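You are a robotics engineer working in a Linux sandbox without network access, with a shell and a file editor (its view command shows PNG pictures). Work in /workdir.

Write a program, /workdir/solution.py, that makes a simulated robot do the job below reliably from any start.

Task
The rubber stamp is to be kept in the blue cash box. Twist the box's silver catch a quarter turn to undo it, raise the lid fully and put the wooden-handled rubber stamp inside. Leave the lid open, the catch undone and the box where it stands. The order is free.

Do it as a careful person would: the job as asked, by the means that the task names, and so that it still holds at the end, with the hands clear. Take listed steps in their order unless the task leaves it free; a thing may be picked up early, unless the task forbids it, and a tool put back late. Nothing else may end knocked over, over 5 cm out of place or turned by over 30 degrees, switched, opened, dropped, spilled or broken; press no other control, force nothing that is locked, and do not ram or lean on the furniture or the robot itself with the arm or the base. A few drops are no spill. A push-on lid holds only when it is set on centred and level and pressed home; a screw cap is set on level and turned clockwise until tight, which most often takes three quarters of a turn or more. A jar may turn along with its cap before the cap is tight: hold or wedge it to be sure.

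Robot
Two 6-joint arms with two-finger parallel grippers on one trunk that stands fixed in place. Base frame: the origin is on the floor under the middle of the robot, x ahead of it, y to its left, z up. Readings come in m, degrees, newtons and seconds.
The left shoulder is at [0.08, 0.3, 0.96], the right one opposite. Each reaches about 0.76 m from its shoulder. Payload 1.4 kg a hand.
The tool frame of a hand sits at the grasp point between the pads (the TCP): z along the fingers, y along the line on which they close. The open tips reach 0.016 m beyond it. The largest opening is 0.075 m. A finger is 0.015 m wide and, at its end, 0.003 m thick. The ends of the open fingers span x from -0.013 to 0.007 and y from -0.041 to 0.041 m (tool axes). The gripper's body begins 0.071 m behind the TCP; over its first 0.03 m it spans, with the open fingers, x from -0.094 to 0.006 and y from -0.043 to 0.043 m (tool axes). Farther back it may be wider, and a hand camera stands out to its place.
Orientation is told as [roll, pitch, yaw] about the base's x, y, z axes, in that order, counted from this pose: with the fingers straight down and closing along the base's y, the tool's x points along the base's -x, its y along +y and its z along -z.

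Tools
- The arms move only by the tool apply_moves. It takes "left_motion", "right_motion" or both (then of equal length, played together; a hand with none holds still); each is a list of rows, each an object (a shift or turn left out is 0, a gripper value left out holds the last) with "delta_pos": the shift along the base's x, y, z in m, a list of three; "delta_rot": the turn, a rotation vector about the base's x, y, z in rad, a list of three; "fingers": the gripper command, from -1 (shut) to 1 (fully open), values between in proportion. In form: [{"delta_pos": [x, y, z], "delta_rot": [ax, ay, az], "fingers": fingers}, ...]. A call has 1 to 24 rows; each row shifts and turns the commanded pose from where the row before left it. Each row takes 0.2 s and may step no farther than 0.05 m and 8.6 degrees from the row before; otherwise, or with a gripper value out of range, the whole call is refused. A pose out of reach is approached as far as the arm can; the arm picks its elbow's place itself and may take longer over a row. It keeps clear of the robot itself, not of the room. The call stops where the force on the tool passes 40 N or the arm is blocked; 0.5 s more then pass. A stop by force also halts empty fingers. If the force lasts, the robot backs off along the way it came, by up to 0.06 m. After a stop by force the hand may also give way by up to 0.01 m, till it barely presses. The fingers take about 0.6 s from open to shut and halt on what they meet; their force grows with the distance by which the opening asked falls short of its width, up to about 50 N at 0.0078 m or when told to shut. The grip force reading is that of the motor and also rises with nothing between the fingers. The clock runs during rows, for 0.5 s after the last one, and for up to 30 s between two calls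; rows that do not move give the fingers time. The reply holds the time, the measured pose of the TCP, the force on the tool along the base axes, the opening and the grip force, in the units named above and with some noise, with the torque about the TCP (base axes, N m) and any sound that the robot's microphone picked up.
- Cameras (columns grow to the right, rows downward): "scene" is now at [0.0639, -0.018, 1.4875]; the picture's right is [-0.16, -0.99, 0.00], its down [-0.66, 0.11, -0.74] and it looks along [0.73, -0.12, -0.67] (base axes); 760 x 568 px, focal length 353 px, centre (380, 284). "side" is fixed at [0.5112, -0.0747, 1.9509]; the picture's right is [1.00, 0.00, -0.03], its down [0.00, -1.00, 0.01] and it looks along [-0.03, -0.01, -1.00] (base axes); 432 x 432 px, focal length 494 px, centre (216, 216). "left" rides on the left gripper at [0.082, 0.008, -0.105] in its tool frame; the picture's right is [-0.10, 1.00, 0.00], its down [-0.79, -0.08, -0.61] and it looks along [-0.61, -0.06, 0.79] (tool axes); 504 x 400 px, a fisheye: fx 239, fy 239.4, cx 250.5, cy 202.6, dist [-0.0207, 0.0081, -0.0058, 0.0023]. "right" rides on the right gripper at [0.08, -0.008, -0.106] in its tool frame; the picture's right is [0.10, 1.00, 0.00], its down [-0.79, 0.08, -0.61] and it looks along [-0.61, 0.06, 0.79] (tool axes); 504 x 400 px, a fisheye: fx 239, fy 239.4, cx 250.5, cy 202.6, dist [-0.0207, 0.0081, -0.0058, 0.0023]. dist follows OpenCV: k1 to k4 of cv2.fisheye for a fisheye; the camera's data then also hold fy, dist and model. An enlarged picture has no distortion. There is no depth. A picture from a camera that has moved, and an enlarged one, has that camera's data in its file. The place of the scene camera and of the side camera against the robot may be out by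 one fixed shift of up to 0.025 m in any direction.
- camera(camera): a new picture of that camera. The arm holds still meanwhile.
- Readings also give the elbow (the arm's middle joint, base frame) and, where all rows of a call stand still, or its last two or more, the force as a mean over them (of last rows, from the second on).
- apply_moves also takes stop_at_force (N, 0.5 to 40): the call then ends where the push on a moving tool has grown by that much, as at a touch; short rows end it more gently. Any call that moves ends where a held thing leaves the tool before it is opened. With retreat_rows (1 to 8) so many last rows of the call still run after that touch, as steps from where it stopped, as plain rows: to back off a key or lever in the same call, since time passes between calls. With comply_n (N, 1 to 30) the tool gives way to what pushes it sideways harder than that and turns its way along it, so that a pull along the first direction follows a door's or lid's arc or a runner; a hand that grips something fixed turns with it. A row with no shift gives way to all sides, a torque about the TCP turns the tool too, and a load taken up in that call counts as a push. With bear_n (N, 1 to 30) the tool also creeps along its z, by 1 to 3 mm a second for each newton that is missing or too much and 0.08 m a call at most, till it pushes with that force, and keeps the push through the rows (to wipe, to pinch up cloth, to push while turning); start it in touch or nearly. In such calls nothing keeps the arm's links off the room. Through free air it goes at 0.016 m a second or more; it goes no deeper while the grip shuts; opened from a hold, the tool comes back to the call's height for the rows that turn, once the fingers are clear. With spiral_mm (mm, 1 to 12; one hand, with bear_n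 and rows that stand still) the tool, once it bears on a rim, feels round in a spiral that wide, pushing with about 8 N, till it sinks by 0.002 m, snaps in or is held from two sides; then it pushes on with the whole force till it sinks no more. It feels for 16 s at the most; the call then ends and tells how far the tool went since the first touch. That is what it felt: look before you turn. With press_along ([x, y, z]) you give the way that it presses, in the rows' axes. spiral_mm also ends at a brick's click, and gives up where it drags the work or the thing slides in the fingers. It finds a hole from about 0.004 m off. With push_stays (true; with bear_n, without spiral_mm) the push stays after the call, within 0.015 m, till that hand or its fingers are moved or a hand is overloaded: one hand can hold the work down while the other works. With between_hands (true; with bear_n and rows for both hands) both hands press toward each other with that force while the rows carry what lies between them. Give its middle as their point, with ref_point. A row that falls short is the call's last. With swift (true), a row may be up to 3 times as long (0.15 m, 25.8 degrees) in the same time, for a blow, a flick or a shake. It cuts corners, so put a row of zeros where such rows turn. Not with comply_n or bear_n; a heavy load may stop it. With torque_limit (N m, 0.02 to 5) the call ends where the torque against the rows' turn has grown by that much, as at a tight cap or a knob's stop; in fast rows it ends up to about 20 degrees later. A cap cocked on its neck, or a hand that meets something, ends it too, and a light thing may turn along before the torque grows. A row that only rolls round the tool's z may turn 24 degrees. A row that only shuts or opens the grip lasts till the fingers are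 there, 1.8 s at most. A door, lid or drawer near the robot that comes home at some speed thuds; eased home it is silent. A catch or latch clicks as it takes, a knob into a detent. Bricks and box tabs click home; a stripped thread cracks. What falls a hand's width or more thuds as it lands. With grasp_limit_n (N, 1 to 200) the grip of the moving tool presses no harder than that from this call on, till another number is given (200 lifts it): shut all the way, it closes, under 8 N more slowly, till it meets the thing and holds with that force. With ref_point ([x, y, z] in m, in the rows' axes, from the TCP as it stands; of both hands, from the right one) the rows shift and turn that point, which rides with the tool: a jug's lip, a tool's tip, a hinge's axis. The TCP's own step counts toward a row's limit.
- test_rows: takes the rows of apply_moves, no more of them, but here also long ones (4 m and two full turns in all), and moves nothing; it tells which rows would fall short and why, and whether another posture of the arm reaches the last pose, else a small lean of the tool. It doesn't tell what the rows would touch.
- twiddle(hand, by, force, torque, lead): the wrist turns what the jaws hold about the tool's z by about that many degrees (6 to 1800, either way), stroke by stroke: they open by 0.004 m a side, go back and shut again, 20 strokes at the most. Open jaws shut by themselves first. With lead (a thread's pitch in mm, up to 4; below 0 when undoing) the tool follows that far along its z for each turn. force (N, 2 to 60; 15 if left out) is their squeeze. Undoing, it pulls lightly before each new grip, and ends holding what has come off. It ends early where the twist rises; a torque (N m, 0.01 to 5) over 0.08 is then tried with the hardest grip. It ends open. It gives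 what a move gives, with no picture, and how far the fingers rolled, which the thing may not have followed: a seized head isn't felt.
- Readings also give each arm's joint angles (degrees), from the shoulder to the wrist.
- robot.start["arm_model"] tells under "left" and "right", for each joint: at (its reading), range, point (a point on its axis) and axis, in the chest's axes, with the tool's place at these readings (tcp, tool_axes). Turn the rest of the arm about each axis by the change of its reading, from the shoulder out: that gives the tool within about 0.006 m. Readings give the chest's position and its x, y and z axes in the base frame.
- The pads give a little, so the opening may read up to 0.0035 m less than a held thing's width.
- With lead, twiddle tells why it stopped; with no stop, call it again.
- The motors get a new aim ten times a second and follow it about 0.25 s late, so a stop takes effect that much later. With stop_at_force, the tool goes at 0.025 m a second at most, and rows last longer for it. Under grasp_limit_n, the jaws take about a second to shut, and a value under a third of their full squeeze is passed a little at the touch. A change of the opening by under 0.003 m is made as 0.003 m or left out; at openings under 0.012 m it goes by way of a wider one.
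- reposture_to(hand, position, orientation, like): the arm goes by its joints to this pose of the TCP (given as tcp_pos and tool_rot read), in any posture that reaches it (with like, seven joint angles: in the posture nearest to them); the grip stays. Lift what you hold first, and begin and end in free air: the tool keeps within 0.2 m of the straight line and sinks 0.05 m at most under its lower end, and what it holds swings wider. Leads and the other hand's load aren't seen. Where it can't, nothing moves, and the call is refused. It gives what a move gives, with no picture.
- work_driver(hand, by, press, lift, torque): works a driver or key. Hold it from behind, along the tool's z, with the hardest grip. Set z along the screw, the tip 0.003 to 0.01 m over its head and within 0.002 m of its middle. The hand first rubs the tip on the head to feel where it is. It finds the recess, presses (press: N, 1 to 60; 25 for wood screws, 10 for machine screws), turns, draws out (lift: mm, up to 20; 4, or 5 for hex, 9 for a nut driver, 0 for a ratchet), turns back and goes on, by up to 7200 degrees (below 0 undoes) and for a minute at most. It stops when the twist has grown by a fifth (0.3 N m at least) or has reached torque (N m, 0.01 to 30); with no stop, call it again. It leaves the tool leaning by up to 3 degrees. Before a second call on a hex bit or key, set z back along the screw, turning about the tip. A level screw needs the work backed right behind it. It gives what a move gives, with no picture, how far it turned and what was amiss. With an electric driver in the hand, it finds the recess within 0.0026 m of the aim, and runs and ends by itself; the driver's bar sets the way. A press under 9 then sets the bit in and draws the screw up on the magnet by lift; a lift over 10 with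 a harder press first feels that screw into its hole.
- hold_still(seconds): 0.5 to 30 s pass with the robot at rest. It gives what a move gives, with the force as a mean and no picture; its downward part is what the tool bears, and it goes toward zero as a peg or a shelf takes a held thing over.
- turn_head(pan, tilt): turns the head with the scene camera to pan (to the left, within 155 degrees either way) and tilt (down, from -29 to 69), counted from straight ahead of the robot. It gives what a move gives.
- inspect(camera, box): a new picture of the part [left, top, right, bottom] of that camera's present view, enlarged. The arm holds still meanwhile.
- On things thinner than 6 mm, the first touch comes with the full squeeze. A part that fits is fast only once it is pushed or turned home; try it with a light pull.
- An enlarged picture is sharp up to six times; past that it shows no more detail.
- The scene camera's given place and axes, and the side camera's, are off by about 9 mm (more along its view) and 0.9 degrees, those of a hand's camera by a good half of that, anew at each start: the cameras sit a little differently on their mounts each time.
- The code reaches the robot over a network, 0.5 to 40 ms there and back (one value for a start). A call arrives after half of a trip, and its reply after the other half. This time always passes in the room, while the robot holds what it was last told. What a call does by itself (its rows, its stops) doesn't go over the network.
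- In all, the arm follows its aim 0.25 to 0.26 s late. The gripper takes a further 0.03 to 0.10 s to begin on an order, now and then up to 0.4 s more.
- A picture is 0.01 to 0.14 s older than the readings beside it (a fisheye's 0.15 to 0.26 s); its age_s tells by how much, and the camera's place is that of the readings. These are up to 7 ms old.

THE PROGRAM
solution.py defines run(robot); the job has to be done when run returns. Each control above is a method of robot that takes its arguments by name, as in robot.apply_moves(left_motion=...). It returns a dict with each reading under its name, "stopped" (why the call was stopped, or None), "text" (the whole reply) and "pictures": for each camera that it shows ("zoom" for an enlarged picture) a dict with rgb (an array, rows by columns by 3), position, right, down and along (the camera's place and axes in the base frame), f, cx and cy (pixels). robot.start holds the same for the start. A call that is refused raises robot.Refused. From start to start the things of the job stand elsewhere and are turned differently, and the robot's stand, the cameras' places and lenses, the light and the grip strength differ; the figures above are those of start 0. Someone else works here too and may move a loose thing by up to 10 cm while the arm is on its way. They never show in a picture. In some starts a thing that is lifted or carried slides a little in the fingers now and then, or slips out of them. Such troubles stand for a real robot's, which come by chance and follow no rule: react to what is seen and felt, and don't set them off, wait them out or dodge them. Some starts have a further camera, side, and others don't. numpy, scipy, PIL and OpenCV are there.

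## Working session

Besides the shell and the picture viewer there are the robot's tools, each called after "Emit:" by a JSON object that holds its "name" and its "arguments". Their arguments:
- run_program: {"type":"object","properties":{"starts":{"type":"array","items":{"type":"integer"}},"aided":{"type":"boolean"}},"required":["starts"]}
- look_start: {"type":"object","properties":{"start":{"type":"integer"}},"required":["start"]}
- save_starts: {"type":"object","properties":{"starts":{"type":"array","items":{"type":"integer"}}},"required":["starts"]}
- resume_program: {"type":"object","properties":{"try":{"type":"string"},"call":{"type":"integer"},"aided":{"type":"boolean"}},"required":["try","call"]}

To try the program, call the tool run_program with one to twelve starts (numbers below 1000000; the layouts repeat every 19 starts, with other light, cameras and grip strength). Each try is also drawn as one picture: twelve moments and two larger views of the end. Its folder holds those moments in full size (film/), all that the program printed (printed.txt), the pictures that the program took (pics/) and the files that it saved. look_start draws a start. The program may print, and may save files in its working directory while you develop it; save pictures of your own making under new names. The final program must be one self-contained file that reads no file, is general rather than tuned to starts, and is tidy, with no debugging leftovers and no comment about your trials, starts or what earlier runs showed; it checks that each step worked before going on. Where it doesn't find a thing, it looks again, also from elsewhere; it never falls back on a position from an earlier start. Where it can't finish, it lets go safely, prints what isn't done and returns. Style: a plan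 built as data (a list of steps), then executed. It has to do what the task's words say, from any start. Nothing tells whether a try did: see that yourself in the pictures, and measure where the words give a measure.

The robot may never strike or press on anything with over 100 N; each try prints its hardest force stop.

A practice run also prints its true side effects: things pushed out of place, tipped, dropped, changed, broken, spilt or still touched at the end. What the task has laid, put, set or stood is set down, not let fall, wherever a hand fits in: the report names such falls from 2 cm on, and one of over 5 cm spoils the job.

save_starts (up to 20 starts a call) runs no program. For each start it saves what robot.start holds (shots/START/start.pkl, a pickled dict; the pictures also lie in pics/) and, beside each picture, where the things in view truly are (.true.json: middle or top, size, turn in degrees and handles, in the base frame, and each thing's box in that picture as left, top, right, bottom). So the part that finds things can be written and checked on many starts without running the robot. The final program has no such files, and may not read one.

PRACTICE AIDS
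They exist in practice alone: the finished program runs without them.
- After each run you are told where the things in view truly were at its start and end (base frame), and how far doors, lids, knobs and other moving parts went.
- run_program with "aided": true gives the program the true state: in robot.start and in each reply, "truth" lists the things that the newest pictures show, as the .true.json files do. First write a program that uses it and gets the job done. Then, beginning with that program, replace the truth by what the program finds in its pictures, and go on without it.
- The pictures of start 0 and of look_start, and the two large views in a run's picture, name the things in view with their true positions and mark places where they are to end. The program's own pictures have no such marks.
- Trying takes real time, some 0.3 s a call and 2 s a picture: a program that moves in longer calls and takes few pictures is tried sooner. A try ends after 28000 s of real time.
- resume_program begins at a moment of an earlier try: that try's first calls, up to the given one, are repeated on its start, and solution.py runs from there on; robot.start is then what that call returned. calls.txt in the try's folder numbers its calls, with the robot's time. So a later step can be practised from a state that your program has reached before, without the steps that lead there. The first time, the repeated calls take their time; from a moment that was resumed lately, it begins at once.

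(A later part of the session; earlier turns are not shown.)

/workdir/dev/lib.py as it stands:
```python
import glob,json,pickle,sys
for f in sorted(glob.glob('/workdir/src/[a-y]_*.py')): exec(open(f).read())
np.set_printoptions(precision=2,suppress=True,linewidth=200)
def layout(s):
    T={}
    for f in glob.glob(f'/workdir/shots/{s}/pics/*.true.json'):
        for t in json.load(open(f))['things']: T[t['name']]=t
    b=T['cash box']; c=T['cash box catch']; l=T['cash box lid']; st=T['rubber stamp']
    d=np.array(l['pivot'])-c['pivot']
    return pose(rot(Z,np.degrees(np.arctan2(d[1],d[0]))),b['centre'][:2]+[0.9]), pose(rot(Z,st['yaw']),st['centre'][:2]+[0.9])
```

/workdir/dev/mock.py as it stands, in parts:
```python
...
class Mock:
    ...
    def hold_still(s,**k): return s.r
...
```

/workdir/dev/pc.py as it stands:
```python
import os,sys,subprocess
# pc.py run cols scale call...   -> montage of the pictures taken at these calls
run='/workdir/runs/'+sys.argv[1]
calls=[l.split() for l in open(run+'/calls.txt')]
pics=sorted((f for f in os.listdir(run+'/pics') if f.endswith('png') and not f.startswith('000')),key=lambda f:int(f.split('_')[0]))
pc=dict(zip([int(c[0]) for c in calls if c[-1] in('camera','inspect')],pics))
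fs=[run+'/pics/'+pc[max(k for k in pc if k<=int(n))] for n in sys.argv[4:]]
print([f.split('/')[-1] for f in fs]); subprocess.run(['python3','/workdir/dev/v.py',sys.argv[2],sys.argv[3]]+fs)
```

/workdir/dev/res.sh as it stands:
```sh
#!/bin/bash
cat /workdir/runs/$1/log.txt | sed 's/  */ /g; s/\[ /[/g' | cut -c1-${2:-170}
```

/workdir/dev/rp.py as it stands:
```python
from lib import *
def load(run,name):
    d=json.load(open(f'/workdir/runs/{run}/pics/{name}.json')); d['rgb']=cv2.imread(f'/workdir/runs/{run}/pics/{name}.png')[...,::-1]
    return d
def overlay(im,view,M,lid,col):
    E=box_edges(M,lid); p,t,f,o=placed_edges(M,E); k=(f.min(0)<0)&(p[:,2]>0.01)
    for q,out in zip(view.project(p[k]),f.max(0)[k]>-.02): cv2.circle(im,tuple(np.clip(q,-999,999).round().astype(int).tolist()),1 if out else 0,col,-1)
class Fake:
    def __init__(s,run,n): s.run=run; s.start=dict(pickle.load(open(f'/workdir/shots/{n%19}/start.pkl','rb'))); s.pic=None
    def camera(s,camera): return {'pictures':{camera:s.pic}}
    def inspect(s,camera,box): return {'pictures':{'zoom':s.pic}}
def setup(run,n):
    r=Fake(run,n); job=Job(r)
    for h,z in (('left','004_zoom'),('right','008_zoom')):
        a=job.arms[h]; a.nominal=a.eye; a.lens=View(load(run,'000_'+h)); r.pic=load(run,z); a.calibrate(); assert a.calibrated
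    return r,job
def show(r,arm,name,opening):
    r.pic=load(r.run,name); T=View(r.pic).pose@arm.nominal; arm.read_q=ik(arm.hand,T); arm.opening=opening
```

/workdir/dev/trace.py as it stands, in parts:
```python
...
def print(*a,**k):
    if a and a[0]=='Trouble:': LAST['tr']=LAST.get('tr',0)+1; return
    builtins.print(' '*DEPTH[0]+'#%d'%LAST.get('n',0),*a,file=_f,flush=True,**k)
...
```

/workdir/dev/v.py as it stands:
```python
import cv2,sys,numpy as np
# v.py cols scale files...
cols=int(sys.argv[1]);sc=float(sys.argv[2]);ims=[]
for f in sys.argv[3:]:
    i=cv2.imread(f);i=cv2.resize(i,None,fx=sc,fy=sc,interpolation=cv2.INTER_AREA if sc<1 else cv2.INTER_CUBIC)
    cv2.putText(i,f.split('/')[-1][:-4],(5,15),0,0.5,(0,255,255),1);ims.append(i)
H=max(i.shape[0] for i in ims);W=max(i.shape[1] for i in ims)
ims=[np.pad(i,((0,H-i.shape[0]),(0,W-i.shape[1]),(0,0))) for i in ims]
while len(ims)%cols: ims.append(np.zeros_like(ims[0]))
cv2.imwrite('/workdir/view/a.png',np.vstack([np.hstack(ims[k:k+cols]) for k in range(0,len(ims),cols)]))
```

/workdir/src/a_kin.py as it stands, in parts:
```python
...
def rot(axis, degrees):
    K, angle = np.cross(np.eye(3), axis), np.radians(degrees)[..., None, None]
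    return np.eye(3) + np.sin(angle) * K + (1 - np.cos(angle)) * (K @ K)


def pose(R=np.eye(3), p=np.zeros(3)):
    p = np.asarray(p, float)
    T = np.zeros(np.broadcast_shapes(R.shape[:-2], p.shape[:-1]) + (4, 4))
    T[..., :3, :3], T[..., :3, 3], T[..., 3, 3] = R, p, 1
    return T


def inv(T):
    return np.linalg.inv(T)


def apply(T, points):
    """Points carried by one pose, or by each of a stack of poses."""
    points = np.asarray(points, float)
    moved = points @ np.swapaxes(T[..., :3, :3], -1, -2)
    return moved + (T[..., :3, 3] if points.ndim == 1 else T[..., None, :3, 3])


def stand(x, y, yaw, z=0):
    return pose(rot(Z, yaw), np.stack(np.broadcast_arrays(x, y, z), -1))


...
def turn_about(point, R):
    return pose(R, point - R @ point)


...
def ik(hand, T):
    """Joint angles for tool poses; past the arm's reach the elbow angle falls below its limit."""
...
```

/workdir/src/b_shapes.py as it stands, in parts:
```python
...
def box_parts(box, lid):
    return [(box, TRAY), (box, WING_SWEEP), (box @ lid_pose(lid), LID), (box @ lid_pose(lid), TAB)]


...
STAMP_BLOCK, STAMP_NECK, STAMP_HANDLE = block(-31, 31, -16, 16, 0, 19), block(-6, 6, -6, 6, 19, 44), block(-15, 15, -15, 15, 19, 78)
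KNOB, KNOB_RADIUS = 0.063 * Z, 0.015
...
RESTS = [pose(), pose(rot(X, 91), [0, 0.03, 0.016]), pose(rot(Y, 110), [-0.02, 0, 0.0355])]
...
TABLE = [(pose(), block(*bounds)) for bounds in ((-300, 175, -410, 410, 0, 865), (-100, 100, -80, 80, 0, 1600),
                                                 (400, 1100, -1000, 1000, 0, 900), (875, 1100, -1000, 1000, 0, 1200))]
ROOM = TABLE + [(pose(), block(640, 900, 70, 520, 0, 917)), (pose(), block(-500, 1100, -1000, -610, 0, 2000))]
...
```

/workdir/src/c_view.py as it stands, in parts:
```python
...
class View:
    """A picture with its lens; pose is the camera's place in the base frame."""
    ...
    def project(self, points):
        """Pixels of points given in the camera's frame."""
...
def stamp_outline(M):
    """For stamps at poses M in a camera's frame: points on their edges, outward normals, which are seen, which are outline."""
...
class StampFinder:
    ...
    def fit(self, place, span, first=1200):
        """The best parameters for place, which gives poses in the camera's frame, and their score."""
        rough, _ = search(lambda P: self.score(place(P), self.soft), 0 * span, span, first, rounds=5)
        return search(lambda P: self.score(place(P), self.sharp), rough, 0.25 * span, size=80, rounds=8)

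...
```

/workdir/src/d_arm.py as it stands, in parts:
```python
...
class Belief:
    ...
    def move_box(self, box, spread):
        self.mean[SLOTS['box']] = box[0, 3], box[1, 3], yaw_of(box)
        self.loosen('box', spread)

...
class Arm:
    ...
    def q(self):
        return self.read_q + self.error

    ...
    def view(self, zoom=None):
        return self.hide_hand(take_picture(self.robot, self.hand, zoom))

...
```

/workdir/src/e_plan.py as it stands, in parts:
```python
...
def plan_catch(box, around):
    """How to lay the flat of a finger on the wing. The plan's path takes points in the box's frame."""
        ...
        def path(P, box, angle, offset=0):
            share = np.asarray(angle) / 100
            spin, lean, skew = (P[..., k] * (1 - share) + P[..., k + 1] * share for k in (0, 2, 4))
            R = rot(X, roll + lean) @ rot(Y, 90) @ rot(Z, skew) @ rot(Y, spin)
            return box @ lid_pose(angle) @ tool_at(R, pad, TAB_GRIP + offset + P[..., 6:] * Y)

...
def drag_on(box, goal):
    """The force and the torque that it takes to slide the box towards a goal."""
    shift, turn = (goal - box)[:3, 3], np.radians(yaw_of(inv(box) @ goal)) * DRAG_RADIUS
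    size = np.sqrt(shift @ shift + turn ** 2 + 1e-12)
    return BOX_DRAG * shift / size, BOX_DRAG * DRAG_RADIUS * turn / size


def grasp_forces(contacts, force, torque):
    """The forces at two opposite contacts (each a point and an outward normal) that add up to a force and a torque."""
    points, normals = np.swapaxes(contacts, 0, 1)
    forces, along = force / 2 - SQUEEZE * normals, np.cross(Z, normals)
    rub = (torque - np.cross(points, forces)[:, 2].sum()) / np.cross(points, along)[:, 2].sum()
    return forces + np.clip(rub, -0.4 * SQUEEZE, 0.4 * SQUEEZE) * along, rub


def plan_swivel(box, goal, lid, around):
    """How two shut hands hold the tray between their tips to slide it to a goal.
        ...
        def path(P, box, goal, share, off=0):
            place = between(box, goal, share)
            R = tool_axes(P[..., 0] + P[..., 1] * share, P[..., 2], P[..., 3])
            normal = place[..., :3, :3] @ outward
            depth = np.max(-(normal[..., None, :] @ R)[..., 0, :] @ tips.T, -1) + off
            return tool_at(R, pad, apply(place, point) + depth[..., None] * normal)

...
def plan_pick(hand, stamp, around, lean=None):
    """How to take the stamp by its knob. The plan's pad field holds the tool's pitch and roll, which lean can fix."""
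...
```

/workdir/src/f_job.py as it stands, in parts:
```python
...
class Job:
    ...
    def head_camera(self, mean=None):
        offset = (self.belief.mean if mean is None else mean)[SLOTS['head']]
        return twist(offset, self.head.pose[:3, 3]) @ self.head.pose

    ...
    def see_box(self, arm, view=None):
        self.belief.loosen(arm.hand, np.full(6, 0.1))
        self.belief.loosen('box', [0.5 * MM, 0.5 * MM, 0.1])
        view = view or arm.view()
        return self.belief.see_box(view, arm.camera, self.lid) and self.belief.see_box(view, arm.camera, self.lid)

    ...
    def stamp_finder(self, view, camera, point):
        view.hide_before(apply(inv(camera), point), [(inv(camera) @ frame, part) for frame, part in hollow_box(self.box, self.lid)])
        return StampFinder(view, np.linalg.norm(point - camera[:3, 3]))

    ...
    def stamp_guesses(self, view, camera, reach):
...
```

View /workdir/view/a.png

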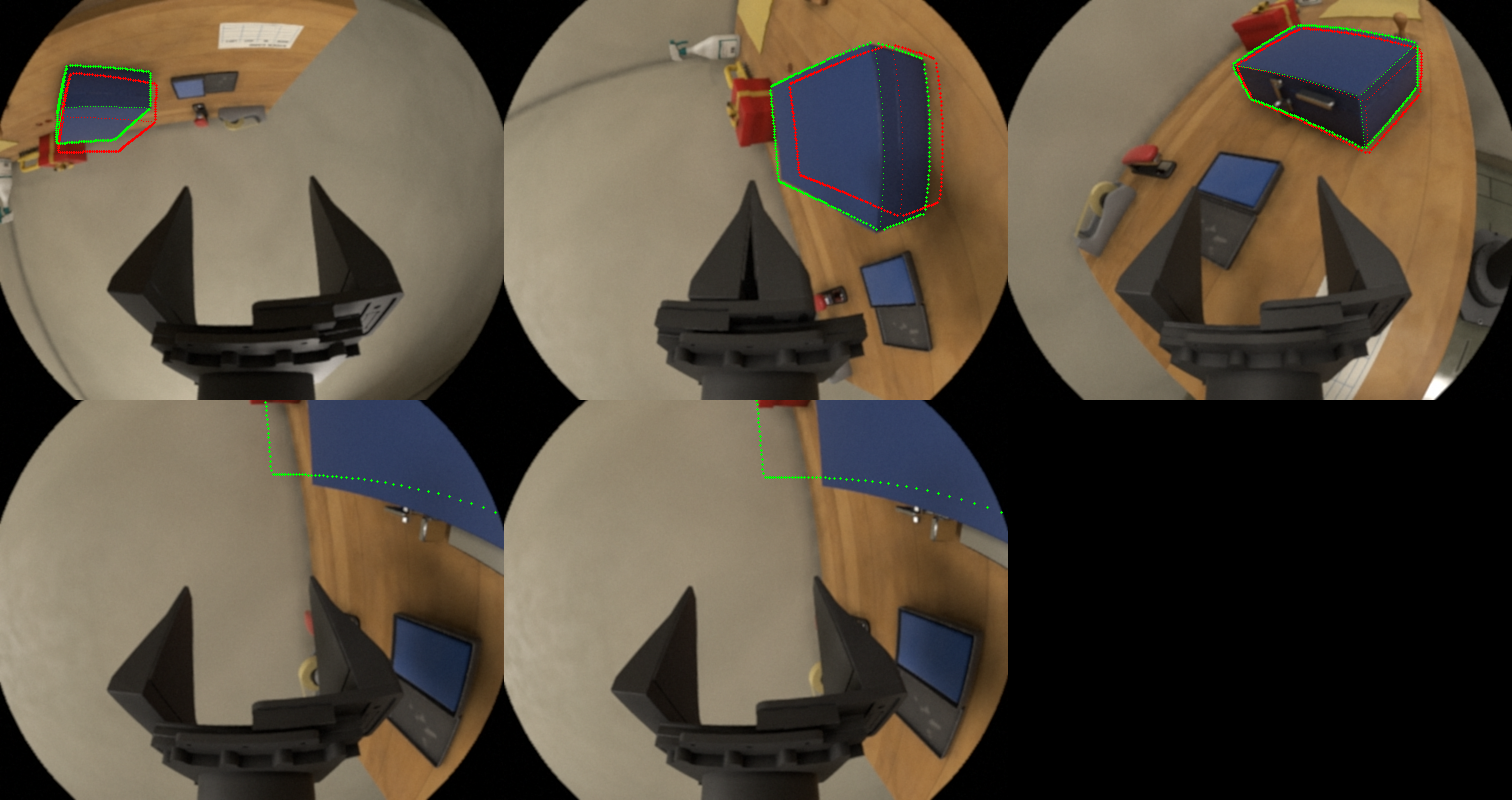

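```bash
cd /workdir; sed -n '48,56p' runs/020_start42/calls.txt | cut -c1-200; cat > solution.py <<'E'
def run(robot):
    print(robot.start['text'][:900])
    for k in range(3):
        r=robot.camera(camera='left'); print(r['clock'],r['left_joint angles'],r['left_tcp_pos'],r['left_tool_rot'],r['pictures']['left']['position'])
        r=robot.hold_still(seconds=0.5); print(r['clock'],r['left_joint angles'])
E
```

```text
48 83.1 s inspect
49 86.4 s apply_moves
50 86.4 s camera
51 89.0 s apply_moves
52 91.0 s apply_moves
53 91.7 s apply_moves
54 92.7 s apply_moves
55 92.7 s camera
56 93.7 s apply_moves
```

Emit:
{"name": "resume_program", "arguments": {"try": "020_start42", "call": 49, "aided": true}}

```text
start 42: the program crashed; ended at 86 s after 1 calls; force stops 0; side effects: none; picture: runs/022_start42/film.png
truly, at the start (base frame, m): cash box catch middle [0.769, 0.175, 0.937], turned to 0.0 degrees (shut 0.0, open 90.0); cash box lid middle [0.706, 0.107, 0.976], turned to -0.0 degrees (shut 0.0, open 105.0); rubber stamp middle [0.591, -0.117, 0.939], turned -76.0 degrees; cash box middle [0.706, 0.102, 0.927], turned -129.0 degrees; stock card middle [0.57, 0.44, 0.9], turned -90.0 degrees; top side drawer unit drawer middle [0.712, 0.25, 0.773], slid to 0.0 (shut 0.0, open 0.475); microfibre cloth middle [0.701, -0.479, 0.903], its own corners [[0.531, -0.645, 0.903], [0.855, -0.647, 0.904], [0.863, -0.324, 0.903], [0.54, -0.322, 0.905]], 100% lying open; ink pad middle [0.76, 0.35, 0.908], turned 0.0 degrees; coin middle [0.78, -0.14, 0.901], turned 60.0 degrees; side cupboard door middle [0.515, -0.352, 0.485], turned to 0.0 degrees (shut 0.0, open 108.0); second side drawer unit drawer middle [0.712, 0.25, 0.619], slid to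 0.0 (shut 0.0, open 0.475); coin middle [0.78, -0.1, 0.901], turned 30.0 degrees
truly, at the end (base frame, m): cash box catch middle [0.741, 0.191, 0.937], turned to 0.0 degrees (shut 0.0, open 90.0); cash box lid middle [0.703, 0.107, 0.976], turned to -0.0 degrees (shut 0.0, open 105.0); rubber stamp middle [0.591, -0.117, 0.939], turned -76.0 degrees; cash box middle [0.704, 0.102, 0.927], turned -111.0 degrees; ink pad middle [0.76, 0.35, 0.908], turned 0.0 degrees; stapler arm middle [0.981, 0.33, 0.941], turned to -0.0 degrees (shut 0.0, open 9.0); top side drawer unit drawer middle [0.712, 0.25, 0.773], slid to 0.0 (shut 0.0, open 0.475); stapler middle [0.98, 0.33, 0.916], turned 5.0 degrees; stock card middle [0.57, 0.44, 0.9], turned -90.0 degrees; coin middle [0.78, -0.06, 0.901], turned 0.0 degrees; tape dispenser middle [1.0, 0.46, 0.936], turned -90.0 degrees; coin middle [0.78, -0.1, 0.901], turned 30.0 degrees; microfibre cloth middle [0.701, -0.479, 0.903], its own corners [[0.531, -0.645, 0.903], [0.855, -0.647, 0.904], [0.863, -0.324, 0.903], [0.54, -0.322, 0.905]], 100% lying open; coin middle [0.78, -0.14, 0.901], turned 60.0 degrees; second side drawer unit drawer middle [0.712, 0.25, 0.619], slid to 0.0 (shut 0.0, open 0.475)
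truly, parts that move: cash box catch turns from 0 (shut) to 90 (open) degrees: 0 at the start, 0 to 0 on the way, 0 at the end; cash box lid turns from 0 (shut) to 105 (open) degrees: -0 at the start, -0 to -0 on the way, -0 at the end; top side drawer unit drawer slides from 0 (shut) to 475 (open) mm: 0 at the start, 0 to 0 on the way, 0 at the end; side cupboard door turns from 0 (shut) to 108 (open) degrees: 0 at the start, 0 to 0 on the way, 0 at the end; second side drawer unit drawer slides from 0 (shut) to 475 (open) mm: 0 at the start, 0 to 0 on the way, 0 at the end; stapler arm turns from 0 (shut) to 9 (open) degrees: -0 at the start, -0 to -0 on the way, -0 at the end
clock: 86.4
left_tcp_pos: [0.7643, 0.237, 1.0276]
left_tool_rot: [-74.0, 7.7, 62.3]
left_force: [4.9, 0.8, 0.6]
left_ft_torque: [-0.03, -0.02, -0.03]
left_opening: 0.0749
left_grip_force: 0.0
left_joint angles: [-5.4, 72.1, 0.0, 20.3, 16.8, 56.3, 87.1]
left_elbow: [0.3301, 0.325, 1.0409]
right_tcp_pos: [0.3892, -0.3474, 1.1495]
right_tool_rot: [3.9, -60.8, -12.9]
right_force: [1.3, -0.2, 1.0]
right_ft_torque: [0.01, -0.04, 0.01]
right_opening: 0.0
right_grip_force: 45.3
right_joint angles: [-8.5, -23.8, 0.0, 103.4, 39.4, 89.9, 2.1]
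right_elbow: [-0.0249, -0.2868, 1.2019]
left joints allow a turn about the tool's z of: [0.0, -30.0]
chest position: [0.0, 0.0, 0.96]
chest axes: [[1.0, 0.0, 0.0], [0.0, 1.0, 0.0], [0.0, 0.0, 1.0]]
head pan, tilt: [-2.9, 43.0]
Traceback (most recent call last):
  File "solution.py", line 4, in run
    r=robot.camera(camera='left'); print(r['clock'],r['left_joint angles'],r['left_tcp_pos'],r['left_tool_rot'],r['pictures']['left']['position'])
                                         ~^^^^^^^^^
KeyError: 'clock'
```

```bash
cd /workdir; cat > solution.py <<'E'
def run(robot):
    for k in range(3):
        r=robot.camera(camera='left'); print(r['pictures']['left']['position'])
        r=robot.hold_still(seconds=0.5); print(r['left_joint angles'])
E
```

```text
(no output)
```

Emit:
{"name": "resume_program", "arguments": {"try": "020_start42", "call": 49, "aided": true}}

```text
start 42: the program ran to its end; ended at 90 s after 6 calls; force stops 0; side effects: none; picture: runs/023_start42/film.png
truly, at the start (base frame, m): cash box catch middle [0.769, 0.175, 0.937], turned to 0.0 degrees (shut 0.0, open 90.0); cash box lid middle [0.706, 0.107, 0.976], turned to -0.0 degrees (shut 0.0, open 105.0); rubber stamp middle [0.591, -0.117, 0.939], turned -76.0 degrees; cash box middle [0.706, 0.102, 0.927], turned -129.0 degrees; stock card middle [0.57, 0.44, 0.9], turned -90.0 degrees; top side drawer unit drawer middle [0.712, 0.25, 0.773], slid to 0.0 (shut 0.0, open 0.475); microfibre cloth middle [0.701, -0.479, 0.903], its own corners [[0.531, -0.645, 0.903], [0.855, -0.647, 0.904], [0.863, -0.324, 0.903], [0.54, -0.322, 0.905]], 100% lying open; ink pad middle [0.76, 0.35, 0.908], turned 0.0 degrees; coin middle [0.78, -0.14, 0.901], turned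 60.0 degrees; side cupboard door middle [0.515, -0.352, 0.485], turned to 0.0 degrees (shut 0.0, open 108.0); second side drawer unit drawer middle [0.712, 0.25, 0.619], slid to 0.0 (shut 0.0, open 0.475); coin middle [0.78, -0.1, 0.901], turned 30.0 degrees
truly, at the end (base frame, m): cash box catch middle [0.741, 0.191, 0.937], turned to 0.0 degrees (shut 0.0, open 90.0); cash box lid middle [0.703, 0.107, 0.976], turned to -0.0 degrees (shut 0.0, open 105.0); rubber stamp middle [0.591, -0.117, 0.939], turned -76.0 degrees; cash box middle [0.704, 0.102, 0.927], turned -111.0 degrees; ink pad middle [0.76, 0.35, 0.908], turned 0.0 degrees; top side drawer unit drawer middle [0.712, 0.25, 0.773], slid to 0.0 (shut 0.0, open 0.475); stapler arm middle [0.981, 0.33, 0.941], turned to -0.0 degrees (shut 0.0, open 9.0); stapler middle [0.98, 0.33, 0.916], turned 5.0 degrees; stock card middle [0.57, 0.44, 0.9], turned -90.0 degrees; coin middle [0.78, -0.06, 0.901], turned 0.0 degrees; coin middle [0.78, -0.1, 0.901], turned 30.0 degrees; tape dispenser middle [1.0, 0.46, 0.936], turned -90.0 degrees; coin middle [0.78, -0.14, 0.901], turned 60.0 degrees; microfibre cloth middle [0.701, -0.479, 0.903], its own corners [[0.531, -0.645, 0.903], [0.855, -0.647, 0.904], [0.863, -0.324, 0.903], [0.54, -0.322, 0.905]], 100% lying open; second side drawer unit drawer middle [0.712, 0.25, 0.619], slid to 0.0 (shut 0.0, open 0.475)
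truly, parts that move: cash box catch turns from 0 (shut) to 90 (open) degrees: 0 at the start, 0 to 0 on the way, 0 at the end; cash box lid turns from 0 (shut) to 105 (open) degrees: -0 at the start, -0 to -0 on the way, -0 at the end; top side drawer unit drawer slides from 0 (shut) to 475 (open) mm: 0 at the start, 0 to 0 on the way, 0 at the end; side cupboard door turns from 0 (shut) to 108 (open) degrees: 0 at the start, 0 to 0 on the way, 0 at the end; second side drawer unit drawer slides from 0 (shut) to 475 (open) mm: 0 at the start, 0 to 0 on the way, 0 at the end; stapler arm turns from 0 (shut) to 9 (open) degrees: -0 at the start, -0 to -0 on the way, -0 at the end
[0.6368 0.2181 1.0601]
[-5.4, 72.1, 0.0, 20.6, 16.9, 56.2, 87.1]
[0.637  0.2182 1.0585]
[-5.4, 72.1, 0.0, 20.6, 16.9, 56.2, 87.1]
[0.637  0.2181 1.0584]
[-5.4, 72.1, 0.0, 20.6, 16.9, 56.2, 87.1]
```

```bash
cd /workdir; python3 dev/v.py 3 0.8 $(ls runs/023_start42/pics/*left.png | tail -3)
```

```text
(no output)
```

View /workdir/view/a.png

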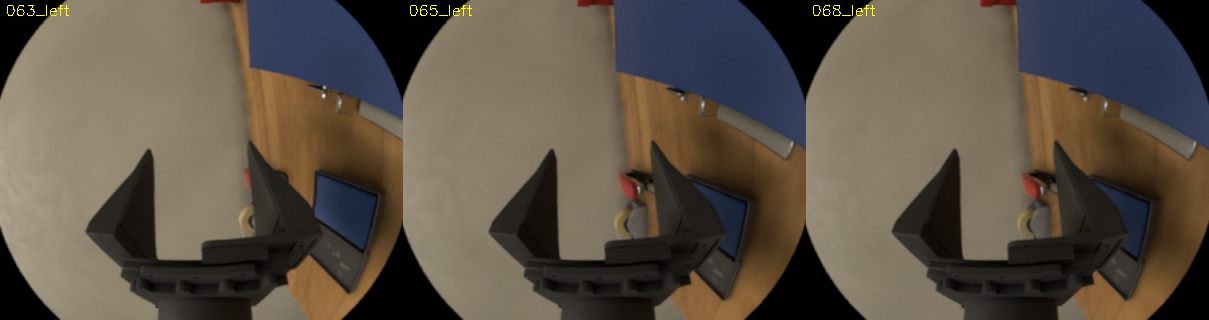

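```bash
cd /workdir; ./dev/res.sh 020_start46 125 | grep -v "see_box . True" | grep -v press | cut -c1-135| tail -n +6
```

```text
#36 find_stamp [767.2 -90.4 963.0] up 1.0 35s
 #36 nearest_place -0 
 #36 nearest_place 40 
 #41 see_box l False 0.49 tip [-117.1 -98.3 38.4] moved [0.0 0.0 0.0]
 #51 both [-94.6 -96.4 33.6] [85.7 -52.3 33.9] [0.568, -0.049] -89.0
 #54 both [-90.5 -94.9 38.0] [81.2 -17.9 31.8] [0.565, -0.065] -58.0
 #55 both [-91.7 -94.9 34.5] [85.4 -19.3 32.3] [0.565, -0.065] -58.0
 #56 both [-115.7 -104.2 31.5] [109.5 -16.8 34.2] [0.565, -0.065] -58.0
 #59 spot_box True [561.8 -61.3] -57.6 lid 0 
 #59 swivel T[c0 l-0 box [0.565, -0.065] -58 st [0.782, -0.091, 0.939] t0] 70s
 #64 see_box l False 0.50 tip [-117.9 -97.8 35.9] moved [0.0 0.0 0.0]
 #69 see_box r False 0.59 tip [122.0 -50.8 40.3] moved [0.0 0.0 0.0]
 #74 both [-91.9 -97.4 34.2] [85.1 -47.8 34.8] [0.566, -0.066] -58.0
 #75 both [-90.2 -99.6 34.6] [81.2 -24.9 32.7] [0.563, -0.063] -56.0
 #76 both [-91.3 -98.7 34.0] [86.7 -30.0 32.9] [0.563, -0.063] -56.0
 #77 both [-116.4 -106.9 33.2] [111.8 -26.7 35.4] [0.563, -0.063] -56.0
 #80 spot_box True [560.9 -60.6] -55.6 lid 0 
 #80 swivel T[c0 l-0 box [0.563, -0.063] -56 st [0.782, -0.091, 0.939] t0] 52s
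 #85 see_box l False 0.51 tip [-117.4 -95.6 39.1] moved [0.0 0.0 0.0]
 #90 see_box r False 0.45 tip [120.2 -48.1 41.9] moved [0.0 0.0 0.0]
 #95 both [-92.9 -98.3 35.5] [83.2 -48.7 33.9] [0.563, -0.063] -56.0
 #96 both [-91.8 -99.3 36.0] [79.4 -26.3 32.4] [0.563, -0.063] -56.0
 #97 both [-93.2 -96.3 35.3] [84.2 -30.3 31.0] [0.563, -0.063] -56.0
 #98 both [-118.9 -106.2 32.4] [110.9 -26.9 35.1] [0.563, -0.063] -56.0
 #102 spot_box True [560.0 -60.5] -55.5 lid 0 
 #102 swivel T[c0 l-0 box [0.563, -0.063] -56 st [0.782, -0.091, 0.939] t0] 50s
 #106 see_stamp 0.70 [773.4 -90.5 963.1] err [0.3 0.6 -0.5 2.6 0.1 -2.2] 
 #110 see_stamp 0.84 [776.3 -85.1 962.2] err [0.1 0.3 -0.4 3.0 0.2 -3.0] 
 #112 creep off [-1.6 -0.8 -11.1] q3 17
 #117 creep off [-5.2 0.3 32.8] q3 17
 #118 grip 26.7
 #120 check_grip 0.70 knob [10.5 0.0 21.9] up 0.98 op 26.0 
 #120 pick_stamp right score 1.8 lean [18.0 -30.6] op 26.0 T[c0 l-0 box [0.563, -0.063] -56 st [0.759, -0.105, 0.944] t10] 29
 #121 STOPPED stopped in row 11 (right hand): the held thing left the tool; the comm
 #121 relay_stamp ! stopped in row 11 (right hand): the held thing left the tool; the commanded pose is now the measured one
 #125 spot_box True [559.0 -61.5] -55.5 lid 0 
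 #148 find_stamp [686.0 -145.5 914.0] up -0.3 45s
 #148 nearest_place -0 
 #148 nearest_place 33 
 #150 relay_stamp ! there is no free spot for the stamp
 #151 spot_box True [559.9 -60.9] -55.5 lid 0 
 #151 nearest_place -0 
 #151 nearest_place 33 
 #152 relay_stamp ! there is no free spot for the stamp
 #153 spot_box True [559.8 -61.1] -55.5 lid 0 
 #153 nearest_place -0 
 #153 nearest_place 33 
 #154 relay_stamp ! there is no free spot for the stamp
 #155 spot_box True [559.8 -61.2] -55.5 lid 0 
 #159 see_catch 0.0 T[c0 l-0 box [0.563, -0.063] -56 st [0.714, -0.144, 0.939] t0] 
 #180 see_catch 90.0 T[c90 l-0 box [0.563, -0.063] -56 st [0.714, -0.144, 0.939] t0] 
#180 undo_catch T[c90 l-0 box [0.563, -0.063] -56 st [0.714, -0.144, 0.939] t0] 43s
 #195 both [-103.1 48.8 31.7] [77.2 -47.0 33.6] [0.563, -0.063] -56.0
 #197 both [-101.3 56.2 28.7] [76.7 -44.8 39.7] [0.565, -0.059] -84.0
 #198 both [-106.3 60.3 28.2] [79.4 -45.6 37.1] [0.565, -0.059] -84.0
 #199 both [-130.9 64.5 26.8] [99.6 -58.6 32.4] [0.565, -0.059] -84.0
 #202 spot_box True [559.1 -50.0] -83.3 lid 0 
 #202 swivel T[c90 l-0 box [0.565, -0.059] -84 st [0.717, -0.154, 0.939] t0] 60s
 #220 grip 7.3
 #224 follow_lid T[c90 l101 box [0.558, -0.062] -82 st [0.717, -0.154, 0.939] t0] 21s
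 #228 spot_box True [550.5 -54.7] -81.7 lid 105 
#228 raise_lid T[c90 l105 box [0.558, -0.062] -82 st [0.717, -0.154, 0.939] t0] 123s
 #245 both [-99.3 -57.7 29.1] [83.4 -101.5 32.4] [0.558, -0.062] -82.0
 #247 both [-98.0 -50.9 31.0] [82.2 -100.5 33.9] [0.569, -0.048] -89.0
 #248 both [-99.3 -51.2 30.1] [86.1 -100.1 33.7] [0.569, -0.048] -89.0
 #249 both [-124.1 -54.3 30.8] [114.9 -100.7 34.0] [0.569, -0.048] -89.0
 #253 spot_box True [561.4 -42.6] -88.5 lid 105 
#253 swivel T[c90 l105 box [0.569, -0.048] -89 st [0.717, -0.154, 0.939] t0] 62s
#253 put_stamp_inside ! the stamp is out of reach
 #253 ABORT
 #253 END T[c90 l105 box [0.569, -0.048] -89 st [0.717, -0.154, 0.939] t0] 661s cpu 116s
```

```bash
cd /workdir/dev; cat > s1.py <<'E'
from lib import *
from multiprocessing import Pool
def f(a):
    L,turn,py,dx=a; B,S=layout(L)
    P=B@pose(p=dx*X)@turn_about(py*Y,rot(Z,turn)); around=ROOM+[(S,STAMP_BLOCK),(S,STAMP_HANDLE)]
    if L==4: p=plan_catch(P,around); r='%s %.1f'%(p.hand,p.score)
    else: p=plan_pick('right',S,TABLE+box_parts(P,0)); r='%.1f %s q3 %.0f'%(p.score,p.pad.round(),ik('right',p.path(apply(S,KNOB)))[2])
    if (turn or dx) and p.score>5:
        for a_,b_ in ((B,P),(P,B)):
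            s,pl=plan_swivel(a_,b_,0,around); F,t=drag_on(a_,b_)
            r+=' | %.1f y %s rub %.1f'%(s,[(q.pad[0,:2]*1e3).round().tolist() for q in pl],grasp_forces([q.pad for q in pl],F@a_[:3,:3],t)[1])
    return a,r
A=[(8,0,0,d) for d in (0,-.04,-.06,-.08,-.1,-.13)]+[(8,t,py,0) for t in (20,30,40) for py in (0,-.07)]+[(4,0,0,d) for d in (0,.04,.07)]+[(4,t,py,0) for t in (10,15,20,25) for py in (0,.07)]
with Pool(4) as p:
    for a,r in p.map(f,A): print(a,r)
E
nproc; OMP_NUM_THREADS=1 timeout 500 python3 s1.py
```

```text
2
(8, 0, 0, 0) -3.5 [ 16. -14.] q3 16
(8, 0, 0, -0.04) -1.5 [ 16. -32.] q3 23
(8, 0, 0, -0.06) 2.0 [  7. -62.] q3 26
(8, 0, 0, -0.08) 7.1 [ 16. -43.] q3 29 | 9.0 y [[-85.0, 50.0], [85.0, 50.0]] rub -1.8 | 9.0 y [[-85.0, 50.0], [85.0, 50.0]] rub 1.8
(8, 0, 0, -0.1) 7.9 [ 16. -44.] q3 29 | 9.0 y [[-85.0, 50.0], [85.0, 50.0]] rub -1.8 | 9.0 y [[-85.0, 50.0], [85.0, 50.0]] rub 1.8
(8, 0, 0, -0.13) 7.8 [15. 45.] q3 31 | 9.0 y [[-85.0, 50.0], [85.0, 50.0]] rub -1.8 | 9.0 y [[-85.0, 50.0], [85.0, 50.0]] rub 1.8
(8, 20, 0, 0) -3.4 [14. -4.] q3 16
(8, 20, -0.07, 0) 1.1 [ 16. -36.] q3 24
(8, 30, 0, 0) 0.5 [ 16. -37.] q3 23
(8, 30, -0.07, 0) 8.0 [ 16. -43.] q3 29 | 8.7 y [[-85.0, -98.0], [85.0, 0.0]] rub -0.3 | 9.0 y [[-85.0, 50.0], [85.0, -50.0]] rub 1.2
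(8, 40, 0, 0) 5.4 [ 15. -44.] q3 26 | 7.9 y [[-85.0, -98.0], [85.0, -50.0]] rub 1.8 | 7.6 y [[-85.0, 50.0], [85.0, -50.0]] rub 0.6
(8, 40, -0.07, 0) 7.2 [ 15. -46.] q3 30 | 8.6 y [[-85.0, -98.0], [85.0, -50.0]] rub 2.5 | 8.7 y [[-85.0, -50.0], [85.0, -98.0]] rub -2.5
(4, 0, 0, 0) left -2.3
(4, 0, 0, 0.04) left -1.6
(4, 0, 0, 0.07) left 2.6
(4, 10, 0, 0) left 1.7
(4, 10, 0.07, 0) left 3.4
(4, 15, 0, 0) left 5.4 | 2.8 y [[-85.0, -98.0], [85.0, 0.0]] rub -0.5 | 3.2 y [[-85.0, -98.0], [85.0, -98.0]] rub -4.1
(4, 15, 0.07, 0) left 7.3 | 2.8 y [[-85.0, -98.0], [85.0, 0.0]] rub -2.0 | 3.2 y [[-85.0, -98.0], [85.0, -98.0]] rub -1.7
(4, 20, 0, 0) left 7.6 | 2.8 y [[-85.0, -98.0], [85.0, 0.0]] rub -0.5 | 3.2 y [[-85.0, -98.0], [85.0, -98.0]] rub -4.1
(4, 20, 0.07, 0) left 7.8 | 2.8 y [[-85.0, -98.0], [85.0, -50.0]] rub -0.1 | 3.4 y [[-85.0, -98.0], [85.0, -98.0]] rub -1.7
(4, 25, 0, 0) left 7.7 | 2.8 y [[-85.0, -98.0], [85.0, 0.0]] rub -0.5 | 3.1 y [[-85.0, -98.0], [85.0, -98.0]] rub -4.1
(4, 25, 0.07, 0) left 7.7 | 2.8 y [[-85.0, -98.0], [85.0, -50.0]] rub -0.1 | 3.3 y [[-85.0, -98.0], [85.0, -98.0]] rub -1.7
```

```bash
cd /workdir; sed -n '20,37p;125,149p' runs/020_start46/calls.txt | awk '{printf "%s:%s ",$1,substr($4,1,4)}'; python3 dev/pc.py 020_start46 4 0.72 21 22 35 36 126 147 148 150
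```

```text
20:appl 21:insp 22:insp 23:insp 24:insp 25:turn 26:came 27:insp 28:insp 29:insp 30:turn 31:came 32:insp 33:turn 34:came 35:insp 36:insp 37:appl 125:insp 126:insp 127:insp 128:insp 129:insp 130:turn 131:came 132:insp 133:insp 134:insp 135:turn 136:came 137:insp 138:insp 139:insp 140:turn 141:came 142:insp 143:insp 144:insp 145:appl 146:appl 147:came 148:came 149:appl ['024_zoom.png', '025_zoom.png', '039_zoom.png', '040_zoom.png', '152_zoom.png', '174_right.png', '175_right.png', '178_zoom.png']
```

View /workdir/view/a.png

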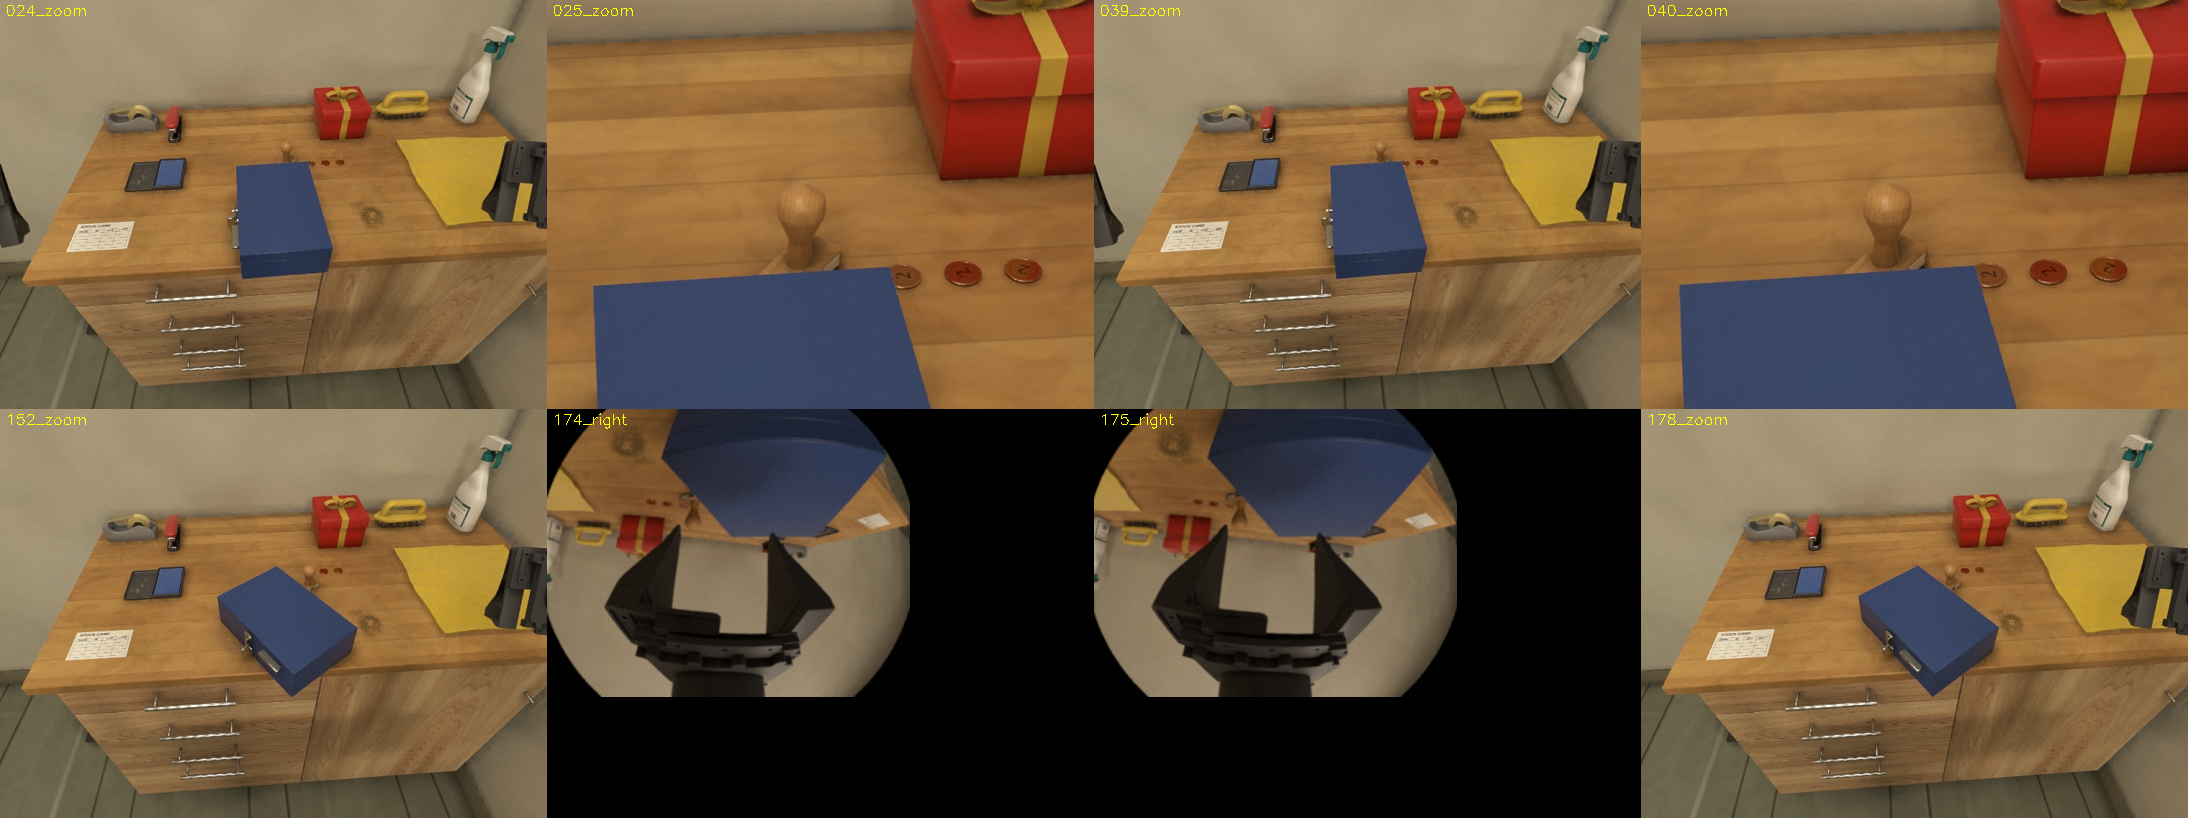

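```bash
cd /workdir/dev; ls ../runs/020_start46/pics | grep png | sed 's/.png//' | awk -F_ '($1>=14&&$1<=40)||($1>=150&&$1<=178)' | tr '\n' ' '; cat > r2.py <<'E'
from rp import *
r,job=setup('020_start46',46); b=job.belief; job.box_found=True
job.head=View(load(r.run,'014_scene'))
def rests(finder,camera,point):
    out=[]
    for rest in RESTS:
        place=lambda P: stand(point[0] + P[..., 0], point[1] + P[..., 1], P[..., 2], point[2]) @ rest
        P,s=finder.fit(lambda P: inv(camera)@place(P),np.array([.04,.04,90 if rest is RESTS[0] else 180])); out.append((s,place(P)))
    return out
ims=[]
for box,wide,zoom,true in (((.568,-.049,-89),'024_zoom','025_zoom',(.782,-.091)),((.563,-.063,-56),'152_zoom','153_zoom',(.714,-.144)),((.563,-.063,-56),None,'175_right',(.714,-.144))):
    b.move_box(stand(*box,.9),np.zeros(3))
    if wide:
        v=View(load(r.run,wide)); b.see_box(v,job.head_camera,0); b.see_box(v,job.head_camera,0); cam=job.head_camera()
        print('guesses',[(apply(g,KNOB),g[2,2].round(1)) for g in job.stamp_guesses(v,cam,.8)])
        v=View(load(r.run,zoom)); cam=cam@inv(job.head.pose)@v.pose
    else:
        arm=job.arms['right']; show(r,arm,zoom,.075); v=arm.view(); print(job.see_box(arm,v)); cam=arm.camera(b.mean)
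    f=job.stamp_finder(v,cam,np.r_[true,.93]); im=v.rgb.astype(np.uint8); im[v.hidden>0]//=2
    for (s,S),col in zip(rests(f,cam,np.r_[true,.9]),((0,255,0),(255,0,0),(0,0,255))):
        print(zoom,'%.2f'%s,apply(S,KNOB)); p,n,seen,o=stamp_outline((inv(cam)@S)[None])
        for q in v.project(p[0][seen[0]]): cv2.circle(im,tuple(q.round().astype(int).tolist()),1,col,-1)
    c=v.project(apply(inv(cam),np.r_[true,.93])).astype(int); h=int(70*f.mm); im=np.pad(im,((h,h),(h,h),(0,0)))
    ims.append(cv2.resize(im[c[1]:c[1]+2*h,c[0]:c[0]+2*h],(420,420)))
cv2.imwrite('/workdir/view/a.png',np.hstack(ims)[...,::-1])
E
OMP_NUM_THREADS=1 timeout 200 python3 r2.py
```

```text
014_scene 015_zoom 016_zoom 018_left 022_right 024_zoom 025_zoom 026_zoom 027_zoom 030_scene 031_zoom 032_zoom 033_zoom 035_scene 036_zoom 038_scene 039_zoom 040_zoom 151_zoom 152_zoom 153_zoom 155_zoom 156_zoom 158_scene 159_zoom 160_zoom 161_zoom 163_scene 164_zoom 165_zoom 166_zoom 168_scene 169_zoom 170_zoom 171_zoom 174_right 175_right 178_zoom guesses [(array([ 0.79, -0.1 ,  0.91]), np.float64(-0.0)), (array([ 0.9 , -0.17,  0.96]), np.float64(1.0)), (array([ 0.7 , -0.08,  0.99]), np.float64(-0.0))]
025_zoom 0.52 [ 0.78 -0.09  0.96]
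025_zoom 0.28 [ 0.76 -0.15  0.91]
025_zoom 0.39 [ 0.74 -0.09  0.91]
guesses [(array([ 0.72, -0.15,  0.91]), np.float64(-0.0)), (array([ 0.9 , -0.17,  0.96]), np.float64(1.0)), (array([ 0.72, -0.15,  0.91]), np.float64(-0.3))]
153_zoom 0.44 [ 0.71 -0.14  0.96]
153_zoom 0.26 [ 0.73 -0.16  0.91]
153_zoom 0.21 [ 0.73 -0.15  0.91]
True
175_right 0.62 [ 0.7  -0.15  0.96]
175_right 0.31 [ 0.73 -0.2   0.91]
175_right 0.60 [ 0.69 -0.15  0.91]
```

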